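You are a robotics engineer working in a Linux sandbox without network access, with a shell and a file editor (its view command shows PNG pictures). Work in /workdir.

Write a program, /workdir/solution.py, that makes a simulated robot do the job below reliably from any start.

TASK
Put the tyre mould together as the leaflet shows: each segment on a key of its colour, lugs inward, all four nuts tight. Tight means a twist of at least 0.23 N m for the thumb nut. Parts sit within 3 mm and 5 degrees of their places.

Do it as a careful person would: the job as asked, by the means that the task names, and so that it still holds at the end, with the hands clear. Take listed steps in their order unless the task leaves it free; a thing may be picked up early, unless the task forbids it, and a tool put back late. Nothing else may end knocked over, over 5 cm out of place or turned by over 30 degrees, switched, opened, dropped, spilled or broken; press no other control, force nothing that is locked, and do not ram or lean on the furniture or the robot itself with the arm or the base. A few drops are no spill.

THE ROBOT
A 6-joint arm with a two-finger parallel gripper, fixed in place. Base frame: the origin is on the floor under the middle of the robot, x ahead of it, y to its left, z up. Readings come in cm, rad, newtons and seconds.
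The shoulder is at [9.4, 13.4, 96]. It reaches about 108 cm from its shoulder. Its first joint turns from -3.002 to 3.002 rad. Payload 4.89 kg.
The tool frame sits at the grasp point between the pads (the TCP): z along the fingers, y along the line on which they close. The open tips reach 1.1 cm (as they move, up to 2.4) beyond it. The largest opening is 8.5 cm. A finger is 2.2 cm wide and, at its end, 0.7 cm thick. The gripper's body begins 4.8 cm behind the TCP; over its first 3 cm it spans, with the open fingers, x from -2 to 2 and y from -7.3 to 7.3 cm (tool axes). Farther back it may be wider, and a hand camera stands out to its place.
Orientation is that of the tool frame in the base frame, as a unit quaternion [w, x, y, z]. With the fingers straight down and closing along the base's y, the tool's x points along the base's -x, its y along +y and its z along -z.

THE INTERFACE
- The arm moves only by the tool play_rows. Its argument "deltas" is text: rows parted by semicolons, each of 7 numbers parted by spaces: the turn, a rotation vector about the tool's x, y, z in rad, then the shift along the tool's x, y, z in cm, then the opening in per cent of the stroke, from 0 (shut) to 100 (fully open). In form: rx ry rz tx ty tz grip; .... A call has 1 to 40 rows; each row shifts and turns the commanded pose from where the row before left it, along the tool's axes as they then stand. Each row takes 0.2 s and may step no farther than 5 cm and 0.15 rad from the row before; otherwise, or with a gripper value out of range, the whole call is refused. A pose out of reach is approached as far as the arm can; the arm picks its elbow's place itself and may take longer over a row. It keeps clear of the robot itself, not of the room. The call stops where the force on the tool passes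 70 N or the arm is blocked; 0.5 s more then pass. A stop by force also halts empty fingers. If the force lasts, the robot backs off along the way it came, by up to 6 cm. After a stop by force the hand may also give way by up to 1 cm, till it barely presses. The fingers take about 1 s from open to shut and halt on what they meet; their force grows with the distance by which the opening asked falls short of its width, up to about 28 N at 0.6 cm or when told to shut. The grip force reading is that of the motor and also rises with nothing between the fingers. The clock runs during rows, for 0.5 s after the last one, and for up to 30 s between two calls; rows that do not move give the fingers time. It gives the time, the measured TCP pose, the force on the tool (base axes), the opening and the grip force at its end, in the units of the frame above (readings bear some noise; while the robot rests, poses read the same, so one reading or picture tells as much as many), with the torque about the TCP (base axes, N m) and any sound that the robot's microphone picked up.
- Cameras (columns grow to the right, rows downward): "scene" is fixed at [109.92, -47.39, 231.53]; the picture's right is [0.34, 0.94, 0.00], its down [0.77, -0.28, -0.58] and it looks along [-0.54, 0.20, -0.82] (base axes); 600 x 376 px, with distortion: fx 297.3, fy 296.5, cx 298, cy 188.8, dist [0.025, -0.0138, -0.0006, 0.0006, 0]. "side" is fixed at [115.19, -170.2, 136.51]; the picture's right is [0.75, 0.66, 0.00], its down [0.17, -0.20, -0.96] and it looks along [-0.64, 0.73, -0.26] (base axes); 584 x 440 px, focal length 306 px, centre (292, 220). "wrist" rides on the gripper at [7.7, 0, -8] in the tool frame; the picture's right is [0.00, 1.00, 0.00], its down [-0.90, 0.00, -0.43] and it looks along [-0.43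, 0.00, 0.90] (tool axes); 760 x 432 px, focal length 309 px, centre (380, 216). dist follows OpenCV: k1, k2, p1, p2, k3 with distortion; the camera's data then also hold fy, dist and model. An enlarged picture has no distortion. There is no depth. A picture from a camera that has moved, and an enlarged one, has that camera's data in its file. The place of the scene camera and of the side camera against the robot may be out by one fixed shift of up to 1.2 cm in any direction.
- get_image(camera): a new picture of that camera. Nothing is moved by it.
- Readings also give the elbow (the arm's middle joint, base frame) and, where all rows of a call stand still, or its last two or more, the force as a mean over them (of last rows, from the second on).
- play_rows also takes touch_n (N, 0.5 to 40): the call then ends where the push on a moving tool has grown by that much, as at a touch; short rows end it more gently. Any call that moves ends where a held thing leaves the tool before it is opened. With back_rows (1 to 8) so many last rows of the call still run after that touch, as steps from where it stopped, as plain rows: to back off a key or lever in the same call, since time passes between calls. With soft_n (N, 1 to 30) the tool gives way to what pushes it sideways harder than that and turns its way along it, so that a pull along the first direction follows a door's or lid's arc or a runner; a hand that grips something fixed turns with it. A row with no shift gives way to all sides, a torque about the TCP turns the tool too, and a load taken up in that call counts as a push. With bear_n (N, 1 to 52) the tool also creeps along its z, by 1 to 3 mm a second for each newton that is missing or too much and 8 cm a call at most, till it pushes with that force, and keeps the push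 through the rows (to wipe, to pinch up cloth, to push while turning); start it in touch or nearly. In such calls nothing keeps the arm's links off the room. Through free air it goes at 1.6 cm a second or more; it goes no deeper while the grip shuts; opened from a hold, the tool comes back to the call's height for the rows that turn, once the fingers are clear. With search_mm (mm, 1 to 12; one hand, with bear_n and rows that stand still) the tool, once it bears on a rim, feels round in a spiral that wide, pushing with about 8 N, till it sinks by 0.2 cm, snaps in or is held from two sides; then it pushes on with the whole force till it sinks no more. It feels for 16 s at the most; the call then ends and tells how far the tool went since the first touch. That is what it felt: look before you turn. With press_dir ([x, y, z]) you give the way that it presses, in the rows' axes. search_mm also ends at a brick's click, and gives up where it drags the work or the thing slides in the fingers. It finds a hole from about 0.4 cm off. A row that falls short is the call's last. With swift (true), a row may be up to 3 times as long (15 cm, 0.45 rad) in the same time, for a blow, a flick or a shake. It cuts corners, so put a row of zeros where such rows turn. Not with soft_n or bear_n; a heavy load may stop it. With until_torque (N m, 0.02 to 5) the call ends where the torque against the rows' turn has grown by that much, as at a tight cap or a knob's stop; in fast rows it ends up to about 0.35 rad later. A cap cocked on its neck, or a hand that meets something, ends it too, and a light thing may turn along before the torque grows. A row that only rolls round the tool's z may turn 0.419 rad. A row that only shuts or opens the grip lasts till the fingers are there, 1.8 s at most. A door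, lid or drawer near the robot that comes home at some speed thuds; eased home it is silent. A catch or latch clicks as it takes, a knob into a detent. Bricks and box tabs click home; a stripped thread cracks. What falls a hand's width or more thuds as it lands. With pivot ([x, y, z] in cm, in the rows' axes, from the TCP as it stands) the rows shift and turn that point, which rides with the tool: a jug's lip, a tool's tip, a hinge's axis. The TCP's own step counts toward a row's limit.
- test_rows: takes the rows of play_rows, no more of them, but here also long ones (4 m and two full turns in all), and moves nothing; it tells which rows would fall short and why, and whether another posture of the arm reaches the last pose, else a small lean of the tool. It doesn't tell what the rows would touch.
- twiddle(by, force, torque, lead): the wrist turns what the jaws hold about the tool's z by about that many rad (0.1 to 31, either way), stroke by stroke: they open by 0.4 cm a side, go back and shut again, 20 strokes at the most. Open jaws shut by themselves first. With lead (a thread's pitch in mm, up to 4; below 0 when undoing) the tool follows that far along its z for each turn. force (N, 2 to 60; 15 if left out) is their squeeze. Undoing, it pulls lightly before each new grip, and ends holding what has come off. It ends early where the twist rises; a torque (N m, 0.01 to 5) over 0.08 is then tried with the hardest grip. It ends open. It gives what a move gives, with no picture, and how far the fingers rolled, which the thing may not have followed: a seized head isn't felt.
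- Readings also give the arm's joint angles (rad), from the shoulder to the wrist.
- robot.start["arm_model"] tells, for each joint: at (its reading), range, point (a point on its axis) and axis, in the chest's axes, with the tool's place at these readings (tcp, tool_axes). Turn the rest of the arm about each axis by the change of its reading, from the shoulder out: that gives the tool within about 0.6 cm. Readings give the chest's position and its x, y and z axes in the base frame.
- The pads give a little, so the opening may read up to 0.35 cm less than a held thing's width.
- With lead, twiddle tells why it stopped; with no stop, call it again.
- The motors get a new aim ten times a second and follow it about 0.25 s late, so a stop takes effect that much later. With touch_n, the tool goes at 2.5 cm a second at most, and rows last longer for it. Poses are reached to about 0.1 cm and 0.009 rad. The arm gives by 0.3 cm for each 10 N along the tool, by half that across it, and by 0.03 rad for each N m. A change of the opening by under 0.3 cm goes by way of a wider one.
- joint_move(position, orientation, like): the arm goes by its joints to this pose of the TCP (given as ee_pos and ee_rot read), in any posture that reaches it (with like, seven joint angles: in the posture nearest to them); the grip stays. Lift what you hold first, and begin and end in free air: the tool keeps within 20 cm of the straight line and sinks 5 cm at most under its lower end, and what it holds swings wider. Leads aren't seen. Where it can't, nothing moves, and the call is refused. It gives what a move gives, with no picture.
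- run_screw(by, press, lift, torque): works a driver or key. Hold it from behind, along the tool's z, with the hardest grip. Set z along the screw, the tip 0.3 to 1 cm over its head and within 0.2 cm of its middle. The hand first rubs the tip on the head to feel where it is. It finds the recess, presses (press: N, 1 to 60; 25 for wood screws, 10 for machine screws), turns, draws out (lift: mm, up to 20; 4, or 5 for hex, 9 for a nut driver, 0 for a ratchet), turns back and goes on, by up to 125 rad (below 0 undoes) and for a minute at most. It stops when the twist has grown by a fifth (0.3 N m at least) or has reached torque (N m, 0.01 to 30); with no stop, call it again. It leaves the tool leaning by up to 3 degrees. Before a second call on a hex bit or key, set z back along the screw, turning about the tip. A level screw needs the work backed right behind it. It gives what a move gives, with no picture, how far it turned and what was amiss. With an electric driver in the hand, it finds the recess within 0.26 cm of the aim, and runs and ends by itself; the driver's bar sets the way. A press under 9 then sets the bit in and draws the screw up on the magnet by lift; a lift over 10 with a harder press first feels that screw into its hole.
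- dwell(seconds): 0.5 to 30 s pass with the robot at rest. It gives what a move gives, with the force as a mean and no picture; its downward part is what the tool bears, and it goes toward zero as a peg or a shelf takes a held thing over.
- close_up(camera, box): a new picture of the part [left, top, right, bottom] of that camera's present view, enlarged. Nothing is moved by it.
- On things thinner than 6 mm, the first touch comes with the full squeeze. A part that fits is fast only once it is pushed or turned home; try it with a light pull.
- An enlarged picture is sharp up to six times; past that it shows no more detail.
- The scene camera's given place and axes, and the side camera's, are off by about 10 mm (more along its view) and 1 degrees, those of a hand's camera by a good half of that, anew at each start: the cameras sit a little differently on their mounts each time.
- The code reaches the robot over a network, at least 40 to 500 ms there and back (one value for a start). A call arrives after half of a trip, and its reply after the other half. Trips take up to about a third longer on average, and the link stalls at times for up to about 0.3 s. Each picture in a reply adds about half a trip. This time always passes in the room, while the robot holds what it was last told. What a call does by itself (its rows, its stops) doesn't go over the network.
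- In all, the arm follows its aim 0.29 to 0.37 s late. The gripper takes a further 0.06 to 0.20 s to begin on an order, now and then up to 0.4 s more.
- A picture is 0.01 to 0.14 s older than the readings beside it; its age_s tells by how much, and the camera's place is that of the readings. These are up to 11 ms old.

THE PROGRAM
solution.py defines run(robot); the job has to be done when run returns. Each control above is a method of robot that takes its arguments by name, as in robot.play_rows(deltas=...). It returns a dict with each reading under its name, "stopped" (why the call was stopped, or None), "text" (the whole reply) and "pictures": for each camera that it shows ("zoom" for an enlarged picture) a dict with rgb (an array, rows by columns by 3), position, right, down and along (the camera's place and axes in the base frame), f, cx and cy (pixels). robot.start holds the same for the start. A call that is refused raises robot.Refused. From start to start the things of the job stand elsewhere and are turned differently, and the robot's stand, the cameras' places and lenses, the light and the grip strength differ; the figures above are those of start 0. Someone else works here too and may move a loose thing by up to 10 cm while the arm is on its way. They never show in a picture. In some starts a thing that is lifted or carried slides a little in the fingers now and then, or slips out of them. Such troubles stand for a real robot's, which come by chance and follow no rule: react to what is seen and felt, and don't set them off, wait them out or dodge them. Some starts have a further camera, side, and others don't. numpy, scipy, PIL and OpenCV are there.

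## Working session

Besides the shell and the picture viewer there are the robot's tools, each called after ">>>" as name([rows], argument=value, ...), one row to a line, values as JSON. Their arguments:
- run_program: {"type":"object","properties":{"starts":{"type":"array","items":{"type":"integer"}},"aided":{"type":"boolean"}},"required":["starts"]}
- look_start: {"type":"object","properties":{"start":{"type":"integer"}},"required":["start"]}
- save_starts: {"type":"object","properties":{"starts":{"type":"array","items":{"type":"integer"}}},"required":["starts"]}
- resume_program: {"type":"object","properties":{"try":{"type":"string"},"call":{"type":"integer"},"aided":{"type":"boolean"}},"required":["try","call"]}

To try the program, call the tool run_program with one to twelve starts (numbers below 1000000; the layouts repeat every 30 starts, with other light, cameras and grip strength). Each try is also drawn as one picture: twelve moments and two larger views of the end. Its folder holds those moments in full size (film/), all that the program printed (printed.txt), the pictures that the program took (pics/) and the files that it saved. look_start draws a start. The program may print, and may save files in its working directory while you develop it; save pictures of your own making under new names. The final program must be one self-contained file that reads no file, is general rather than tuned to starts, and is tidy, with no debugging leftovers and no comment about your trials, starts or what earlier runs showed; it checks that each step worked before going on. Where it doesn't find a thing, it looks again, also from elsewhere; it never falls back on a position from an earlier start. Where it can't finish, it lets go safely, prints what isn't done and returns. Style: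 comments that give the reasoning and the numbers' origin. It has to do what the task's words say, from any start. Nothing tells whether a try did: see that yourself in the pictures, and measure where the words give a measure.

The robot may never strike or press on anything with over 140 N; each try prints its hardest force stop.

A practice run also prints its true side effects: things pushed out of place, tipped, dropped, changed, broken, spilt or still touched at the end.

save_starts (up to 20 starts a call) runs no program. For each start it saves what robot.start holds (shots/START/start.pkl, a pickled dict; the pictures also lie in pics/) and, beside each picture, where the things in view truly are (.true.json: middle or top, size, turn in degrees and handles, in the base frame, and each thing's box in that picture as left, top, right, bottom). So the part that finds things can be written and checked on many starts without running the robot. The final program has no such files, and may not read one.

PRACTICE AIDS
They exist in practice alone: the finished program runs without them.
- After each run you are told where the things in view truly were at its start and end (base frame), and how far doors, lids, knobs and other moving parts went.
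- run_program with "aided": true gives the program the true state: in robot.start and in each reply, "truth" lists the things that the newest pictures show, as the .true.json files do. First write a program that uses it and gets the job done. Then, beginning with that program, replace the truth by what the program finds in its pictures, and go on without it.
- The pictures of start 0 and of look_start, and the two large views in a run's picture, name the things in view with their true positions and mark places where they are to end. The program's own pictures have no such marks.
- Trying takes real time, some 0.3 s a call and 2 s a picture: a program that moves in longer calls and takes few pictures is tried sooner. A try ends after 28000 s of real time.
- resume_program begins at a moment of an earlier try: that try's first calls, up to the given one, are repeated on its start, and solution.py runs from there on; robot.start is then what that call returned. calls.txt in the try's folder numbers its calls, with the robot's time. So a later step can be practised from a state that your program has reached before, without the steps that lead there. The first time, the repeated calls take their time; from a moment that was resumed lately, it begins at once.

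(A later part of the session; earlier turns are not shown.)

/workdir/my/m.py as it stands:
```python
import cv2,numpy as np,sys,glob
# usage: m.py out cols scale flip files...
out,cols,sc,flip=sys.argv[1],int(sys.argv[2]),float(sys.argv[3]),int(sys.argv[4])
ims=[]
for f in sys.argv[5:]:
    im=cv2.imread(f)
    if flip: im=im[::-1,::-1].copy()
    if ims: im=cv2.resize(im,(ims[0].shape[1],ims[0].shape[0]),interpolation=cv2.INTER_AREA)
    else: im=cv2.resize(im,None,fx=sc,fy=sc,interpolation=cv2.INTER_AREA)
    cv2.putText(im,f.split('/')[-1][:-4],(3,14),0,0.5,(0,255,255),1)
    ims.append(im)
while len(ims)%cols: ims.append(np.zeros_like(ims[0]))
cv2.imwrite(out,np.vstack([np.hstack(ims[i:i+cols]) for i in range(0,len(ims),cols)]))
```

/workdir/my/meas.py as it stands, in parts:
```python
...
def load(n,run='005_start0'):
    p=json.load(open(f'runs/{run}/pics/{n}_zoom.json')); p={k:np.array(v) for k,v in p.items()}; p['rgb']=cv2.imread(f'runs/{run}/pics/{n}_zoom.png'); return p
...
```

View /workdir/my/b.png

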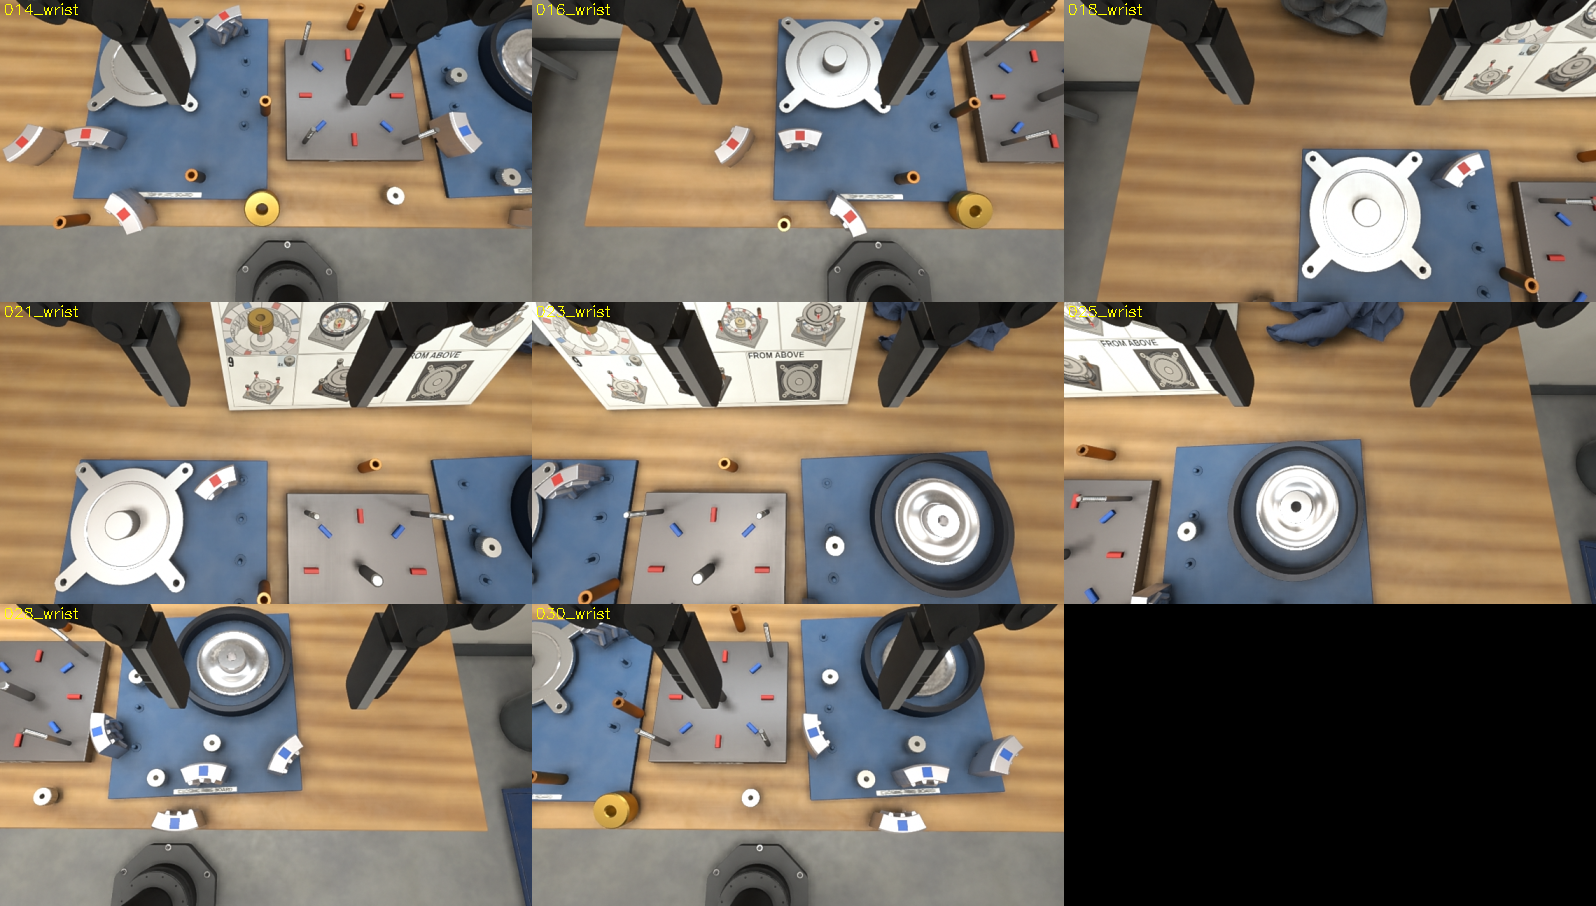

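```bash
cd /workdir; for r in 014_start0 014_start1 014_start2 014_start4; do echo == $r; tail -n 12 runs/$r/printed.txt | cut -c1-400; grep -n -B4 -A3 "TROUBLE" runs/$r/log.txt | cut -c1-220 | head -40; done
```

```text
== 014_start0
real 850 cpu 211 robot 468
41-#68   pick: cost 1.2 opening 4.4 [30.02 43.18 76.94] lean 12 t 113.4
42-#70     inspect: moved [ 0.03  0.03 -0.03] tilt 11.8 score 0.62 judged 0.62
43-#75     feel: short 0.09 [ 0.02 -0.11 -0.09] F [-0.2  0.   0.1] 
44-#76     grip: gap 2.86 for 2.90 F [ 0.9 -0.8  0.3] in hand [ 0.07 -0.29  2.34]
45:#78   TROUBLE stopped in row 17: the held thing left the tool; the commanded pose is now the measured one [58.88 35.59 89.01]
46-#102   found coarse segment [86.66 50.43 76.43] tilt 113 score 0.36
47-#102 coarse segment
48-#102   pick: cost 1.6 opening 4.4 [21.56 50.38 76.77] lean 11 t 151.5
--
67-#146 coarse segment
68-#146   aside: coarse segment [0. 0. 1.] cost 6.1
69-#146   pick: cost 6.1 opening 8.2 [86.66 50.43 76.43] lean 48 t 229.8
70-#148     inspect: moved [-0.98 -0.24  0.49] tilt 124.2 score 0.26 judged 0.16
71:#148   TROUBLE the coarse segment is not where it was [84.13 47.35 84.17]
72-#171   found coarse segment [80.58 54.89 77.13] tilt 68 score 0.32
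73-#171 coarse segment
74-#171   aside: coarse segment [0. 0. 1.] cost inf
75-#171   aside: coarse segment [1. 0. 0.] cost inf
76-#171   aside: coarse segment [-1. -0. -0.] cost inf
77:#171   TROUBLE the hand finds no way to the coarse segment [ 63.46  17.17 100.41]
78-#178   gone coarse segment [80.58 54.89 77.13]
79-#194   found coarse segment [87.96 50.38 76.2 ] tilt 89 score 0.33
80-#194 coarse segment
81-#194   aside: coarse segment [0. 0. 1.] cost inf
82-#194   aside: coarse segment [1. 0. 0.] cost inf
83-#194   aside: coarse segment [-1. -0. -0.] cost inf
84:#194   TROUBLE the hand finds no way to the coarse segment [ 61.71  22.14 101.  ]
85-#201   gone coarse segment [87.96 50.38 76.2 ]
86-#217   found coarse segment [84.8  53.17 76.31] tilt 87 score 0.33
87-#217 coarse segment
88-#217   aside: coarse segment [0. 0. 1.] cost inf
89-#217   aside: coarse segment [1. 0. 0.] cost inf
90-#217   aside: coarse segment [-1. -0. -0.] cost inf
91:#217   TROUBLE the hand finds no way to the coarse segment [ 59.24  27.58 100.15]
92-#224   gone coarse segment [84.8  53.17 76.31]
93-#240   found coarse segment [87.76 50.6  76.04] tilt 89 score 0.32
94-#240 coarse segment
95-#240   aside: coarse segment [0. 0. 1.] cost 42.0
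96-#240   aside: coarse segment [1. 0. 0.] cost 41.7
97-#240   aside: coarse segment [-1. -0. -0.] cost inf
== 014_start1
real 3157 cpu 108 robot 1627
173-#371   pick: cost 1.5 opening 5.5 [32.72 60.98 76.77] lean 0 t 685.6
174-#373     inspect: moved [ 0.01 -0.03 -0.03] tilt 0.1 score 0.61 judged 0.50
175-#378     feel: short 0.04 [-0.04 -0.08 -0.04] F [0.  0.3 0.1] 
176-#379     grip: gap 4.01 for 4.00 F [-0.9  0.1  0.6] in hand [-0.03 -0.08  1.84]
177:#381   TROUBLE stopped in row 9: the held thing left the tool; the commanded pose is now the measured one [34.26 59.12 87.  ]
178-#389   found upper plate [32.73 60.98 76.78] tilt 0 score 0.56
179-#389 upper plate
180-#389   pick: cost 1.5 opening 5.5 [32.73 60.98 76.78] lean 0 t 717.0
--
231-#505   pick: cost 1.4 opening 4.3 [54.67  9.63 75.98] lean 2 t 1387.7
232-#507     inspect: moved [-0.04 -0.01 -0.08] tilt 0.3 score 0.61 judged 0.51
233-#512     feel: short -0.06 [-0.07  0.    0.06] F [-0.3  0.1 -0.6] 
234-#513     grip: gap 2.80 for 2.80 F [ 0.1 -0.3  0.8] in hand [ 0.07 -0.02  2.11]
235:#515   TROUBLE stopped in row 8: the held thing left the tool; the commanded pose is now the measured one [54.66 10.24 86.91]
236-#523   found thumb nut [54.59  9.62 75.93] tilt 1 score 0.60
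237-#523 thumb nut
238-#523   pick: cost 1.4 opening 4.3 [54.59  9.62 75.93] lean 1 t 1415.7
== 014_start2
real 719 cpu 106 robot 402
97-#192   aside: fine segment [-1. -0. -0.] cost inf
98-#192   aside: fine segment [0. 0. 1.] cost inf
99-#192   aside: fine segment [1. 0. 0.] cost inf
100-#192   aside: fine segment [-1. -0. -0.] cost inf
101:#192   TROUBLE the hand finds no way to the fine segment [51.03 59.86 87.41]
102-#199   gone fine segment [76.87 68.3  77.62]
103-#215   found fine segment [80.6  72.47 76.55] tilt 87 score 0.34
104-#215 fine segment
--
107-#215   aside: fine segment [-1. -0. -0.] cost inf
108-#215   aside: fine segment [0. 0. 1.] cost inf
109-#215   aside: fine segment [1. 0. 0.] cost inf
110-#215   aside: fine segment [-1. -0. -0.] cost inf
111:#215   TROUBLE the hand finds no way to the fine segment [ 52.87  41.52 100.23]
112-#222 fine segment
113-#222   aside: fine segment [0. 0. 1.] cost inf
114-#222   aside: fine segment [1. 0. 0.] cost inf
115-#222   aside: fine segment [-1. -0. -0.] cost inf
116-#222   aside: fine segment [0. 0. 1.] cost inf
117-#222   aside: fine segment [1. 0. 0.] cost inf
118-#222   aside: fine segment [-1. -0. -0.] cost inf
119:#222   TROUBLE the hand finds no way to the fine segment [69.   63.1  94.98]
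120-#229 fine segment
121-#229   aside: fine segment [0. 0. 1.] cost inf
122-#229   aside: fine segment [1. 0. 0.] cost inf
123-#229   aside: fine segment [-1. -0. -0.] cost inf
124-#229   aside: fine segment [0. 0. 1.] cost inf
125-#229   aside: fine segment [1. 0. 0.] cost inf
126-#229   aside: fine segment [-1. -0. -0.] cost inf
127:#229   TROUBLE the hand finds no way to the fine segment [69.07 63.06 94.95]
128-#236 fine segment
129-#236   aside: fine segment [0. 0. 1.] cost inf
130-#236   aside: fine segment [1. 0. 0.] cost inf
131-#236   aside: fine segment [-1. -0. -0.] cost inf
132-#236   aside: fine segment [0. 0. 1.] cost inf
133-#236   aside: fine segment [1. 0. 0.] cost inf
134-#236   aside: fine segment [-1. -0. -0.] cost inf
135:#236   TROUBLE the hand finds no way to the fine segment [69.12 62.96 95.23]
136-#243 fine segment
137-#243   aside: fine segment [0. 0. 1.] cost inf
== 014_start4
real 1295 cpu 184 robot 813
60-#112 coarse segment
61-#112   aside: coarse segment [0. 0. 1.] cost inf
62-#112   aside: coarse segment [1. 0. 0.] cost inf
63-#112   aside: coarse segment [-1. -0. -0.] cost inf
64:#112   TROUBLE the hand finds no way to the coarse segment [40.85 33.64 87.3 ]
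65-#119   gone coarse segment [58.51 79.19 76.99]
66-#119   gone fine segment [63.29 59.32 76.56]
67-#135   found coarse segment [39.73 62.8  77.12] tilt 2 score 0.41
--
90-#179   pick: cost 5.0 opening 4.4 [58.6   7.6  77.03] lean 13 t 347.0
91-#181     inspect: moved [ 0.29  0.2  -0.05] tilt 2.2 score 0.51 judged 0.54
92-#186     feel: short -0.01 [ 0.02 -0.03  0.01] F [0.3 0.  0.3] 
93-#187     grip: gap 2.91 for 2.90 F [ 0.5  0.  -0.1] in hand [-1.3   0.08  2.6 ]
94:#189   TROUBLE stopped in row 8: the held thing left the tool; the commanded pose is now the measured one [57.4   9.24 88.4 ]
95-#197   found fine segment [57.91  7.9  77.01] tilt 11 score 0.45
96-#197 fine segment
97-#197   pick: cost 5.0 opening 4.4 [57.91  7.9  77.01] lean 13 t 373.2
--
171-#364 bush
172-#364   aside: bush [0. 0. 1.] cost 59.6
173-#364   aside: bush [1. 0. 0.] cost 59.4
174-#364   aside: bush [-1. -0. -0.] cost 59.4
175:#364   TROUBLE the hand finds no way to the bush [46.   50.38 87.76]
176-#371   gone bush [91.29 47.32 74.79]
177-#387   found bush [33.98 47.36 77.12] tilt 0 score 0.50
178-#387 bush
179-#387   pick: cost 2.2 opening 3.3 [33.98 47.36 77.12] lean 0 t 681.3
180-#389     inspect: moved [ 0.1   0.08 -0.36] tilt 0.6 score 0.80 judged 0.55
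181-#394     feel: short 0.02 [-0.02  0.05 -0.02] F [-0.2  0.4  0.9] 
182-#395     grip: gap 1.74 for 1.80 F [-0.1  0.1  0.2] in hand [-0.01  0.04  2.93]
183:#397   TROUBLE stopped in row 8: the held thing left the tool; the commanded pose is now the measured one [34.42 47.01 88.98]
184-#421   found bush [90.93 40.88 76.01] tilt 69 score 0.39
185-#421 bush
186-#421   pick: cost 4.4 opening 3.3 [90.93 40.88 76.01] lean 61 t 730.5
187-#423     inspect: moved [-0.13  0.01 -0.  ] tilt 69.1 score 0.01 judged 0.00
188:#423   TROUBLE the bush is not where it was [90.59 35.49 82.8 ]
189-#446   found bush [98.61 39.48 78.11] tilt 58 score 0.23
190-#446 bush
191-#446   aside: bush [0. 0. 1.] cost inf
192-#446   aside: bush [1. 0. 0.] cost inf
```

```bash
cd /workdir; python3 - <<'E'
import json,glob
for s in (0,1,2,4,28):
    f=sorted(glob.glob(f'shots/{s}/pics/*scene*.true.json'))[0]
    d=json.load(open(f)); 
    items=d if isinstance(d,list) else d.get('things',d)
    for t in (items if isinstance(items,list) else [dict(v,name=k) for k,v in items.items()]):
        n=t.get('name','')
        if not any(k in n for k in ('segment','bush','nut','plate','ring','core')) or (s==28 and 'nut' in n): print(s,str({k:v for k,v in t.items() if k!='box'})[:230])
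E
ls runs/014_start4/pics | grep png | awk -F_ '$1>=394 && $1<=422' | tr '\n' ' '
```

```text
0 {'name': 'keyed bed', 'centre': [60.1, 38.9, 78.4], 'size': [22.0, 22.0, 8.8], 'yaw': -45.0, 'tilt': 0, 'foot_top_z': [74.0, 82.8]}
1 {'name': 'keyed bed', 'centre': [54.3, 31.2, 78.4], 'size': [22.0, 22.0, 8.8], 'yaw': -45.0, 'tilt': 0, 'foot_top_z': [74.0, 82.8]}
2 {'name': 'keyed bed', 'centre': [53.0, 53.0, 78.4], 'size': [22.0, 22.0, 8.8], 'yaw': -45.0, 'tilt': 0, 'foot_top_z': [74.0, 82.8]}
4 {'name': 'keyed bed', 'centre': [46.0, 38.9, 78.4], 'size': [22.0, 22.0, 8.8], 'yaw': -45.0, 'tilt': 0, 'foot_top_z': [74.0, 82.8]}
28 {'name': 'keyed bed', 'centre': [46.5, 47.7, 78.4], 'size': [22.0, 22.0, 8.8], 'yaw': -46.0, 'tilt': 0, 'foot_top_z': [74.0, 82.8]}
396_wrist.png 397_zoom.png 405_zoom.png 408_zoom.png 410_zoom.png 412_zoom.png 414_wrist.png 416_wrist.png 418_wrist.png 421_wrist.png 
```

View /workdir/start0/pics/000_side.png

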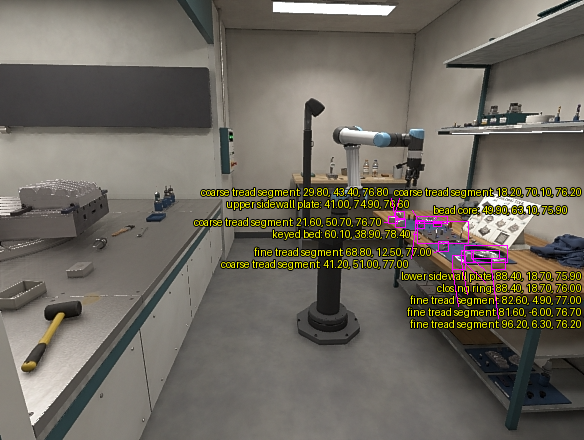

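```bash
cd /workdir; ls shots | tr '\n' ' '; python3 my/m.py my/b.png 3 1.0 0 shots/0/pics/000_scene.png shots/1/pics/000_scene.png shots/2/pics/000_scene.png shots/4/pics/000_scene.png shots/11/pics/000_scene.png shots/28/pics/000_scene.png; ls shots/*/pics/000_side.png | wc -l; python3 my/m.py my/c.png 3 1.0 0 $(ls shots/*/pics/000_side.png | head -6)
```

```text
0 1 10 11 12 13 14 15 16 17 18 19 2 20 21 22 23 24 25 26 27 28 29 3 4 5 6 7 8 9 30
```

View /workdir/my/b.png

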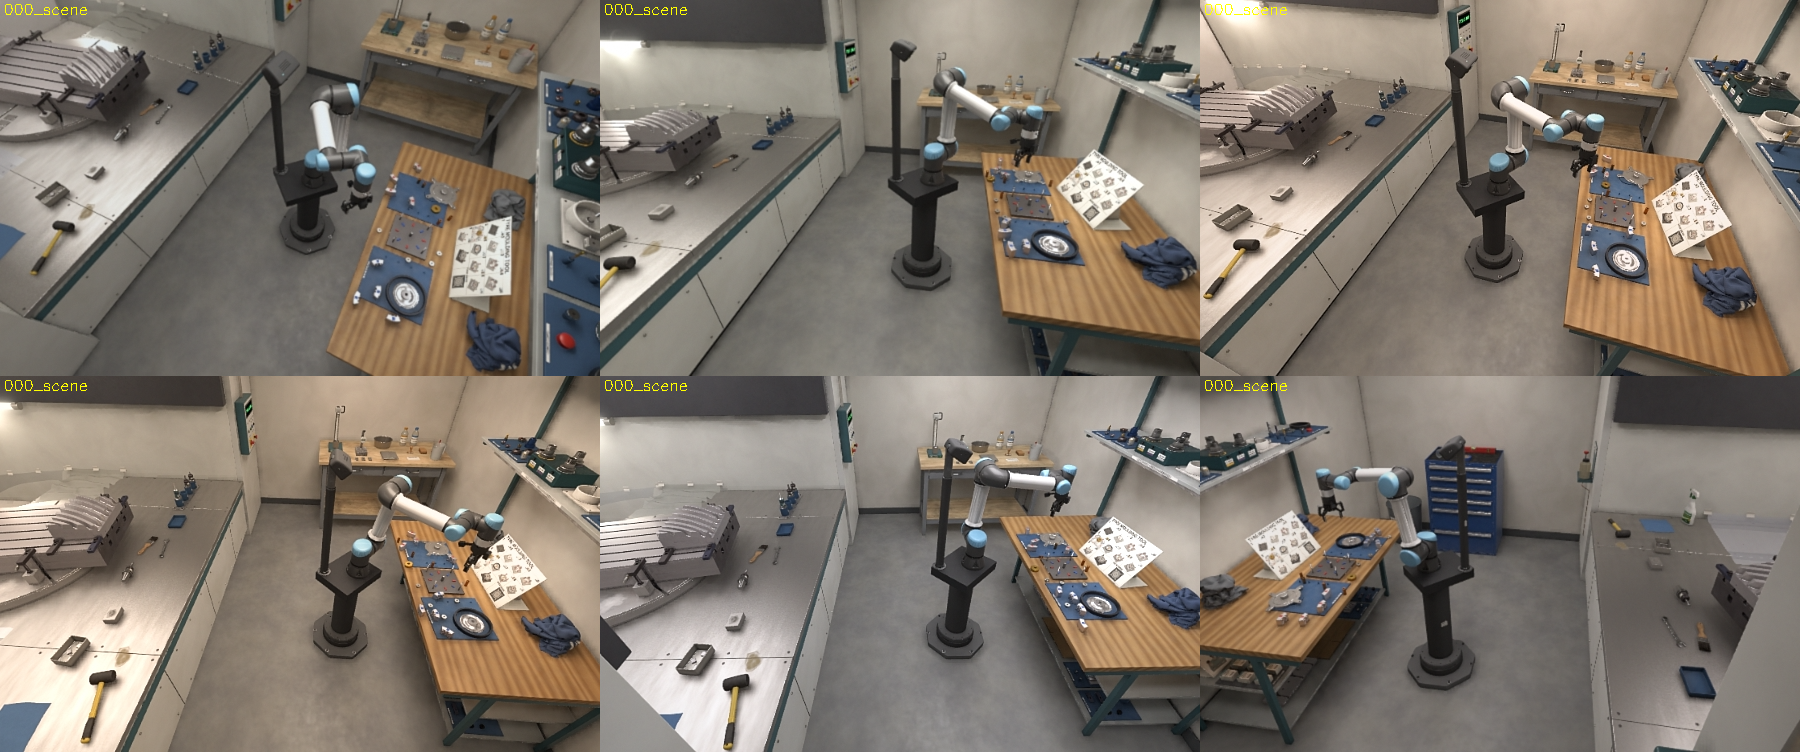

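View /workdir/my/c.png

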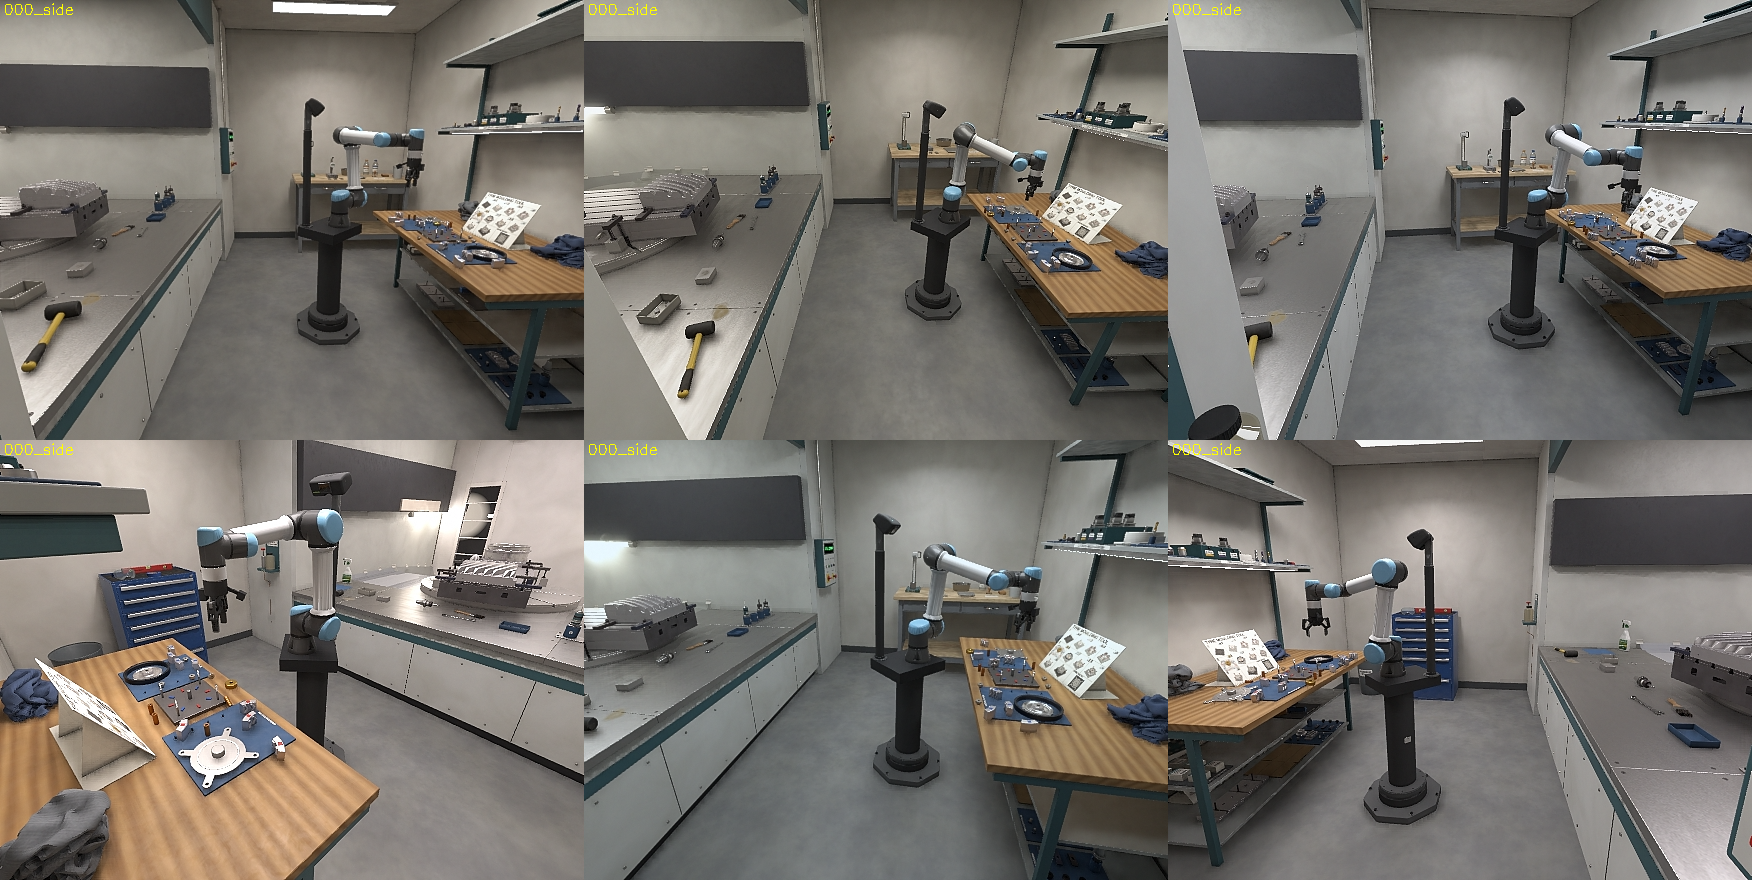

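```bash
cd /workdir; python3 - <<'E'
import json,numpy as np
np.set_printoptions(suppress=True,precision=1)
def ray(s,cam,u,v):
    p=json.load(open(f'shots/{s}/pics/000_{cam}.json'))
    return np.array(p['position']),np.array(p['along'])+(u-p['cx'])/p['f']*np.array(p['right'])+(v-p['cy'])/p['f']*np.array(p['down'])
bed=np.array([60.1,38.9,74]); a=np.array([1,1,0])/2**.5
def cross(r1,r2):
    f=lambda v:np.array([v@a,v[2]])
    t=np.linalg.solve(np.c_[f(r1[1]),-f(r2[1])],f(r2[0]-r1[0])); return f(r1[0]+t[0]*r1[1]-bed)
print('shelf edge',cross(ray(0,'scene',537,150),ray(0,'side',439,131)))
print('leaflet top',cross(ray(0,'scene',513,217),ray(0,'side',486,192)),cross(ray(0,'scene',511,294),ray(0,'side',541,206)))
print('leaflet foot',cross(ray(0,'scene',450,296),ray(0,'side',511,248)))
E
```

```text
shelf edge [28.3 66.7]
leaflet top [42.3 24.5] [43.1 24.4]
leaflet foot [26.9  0.9]
```

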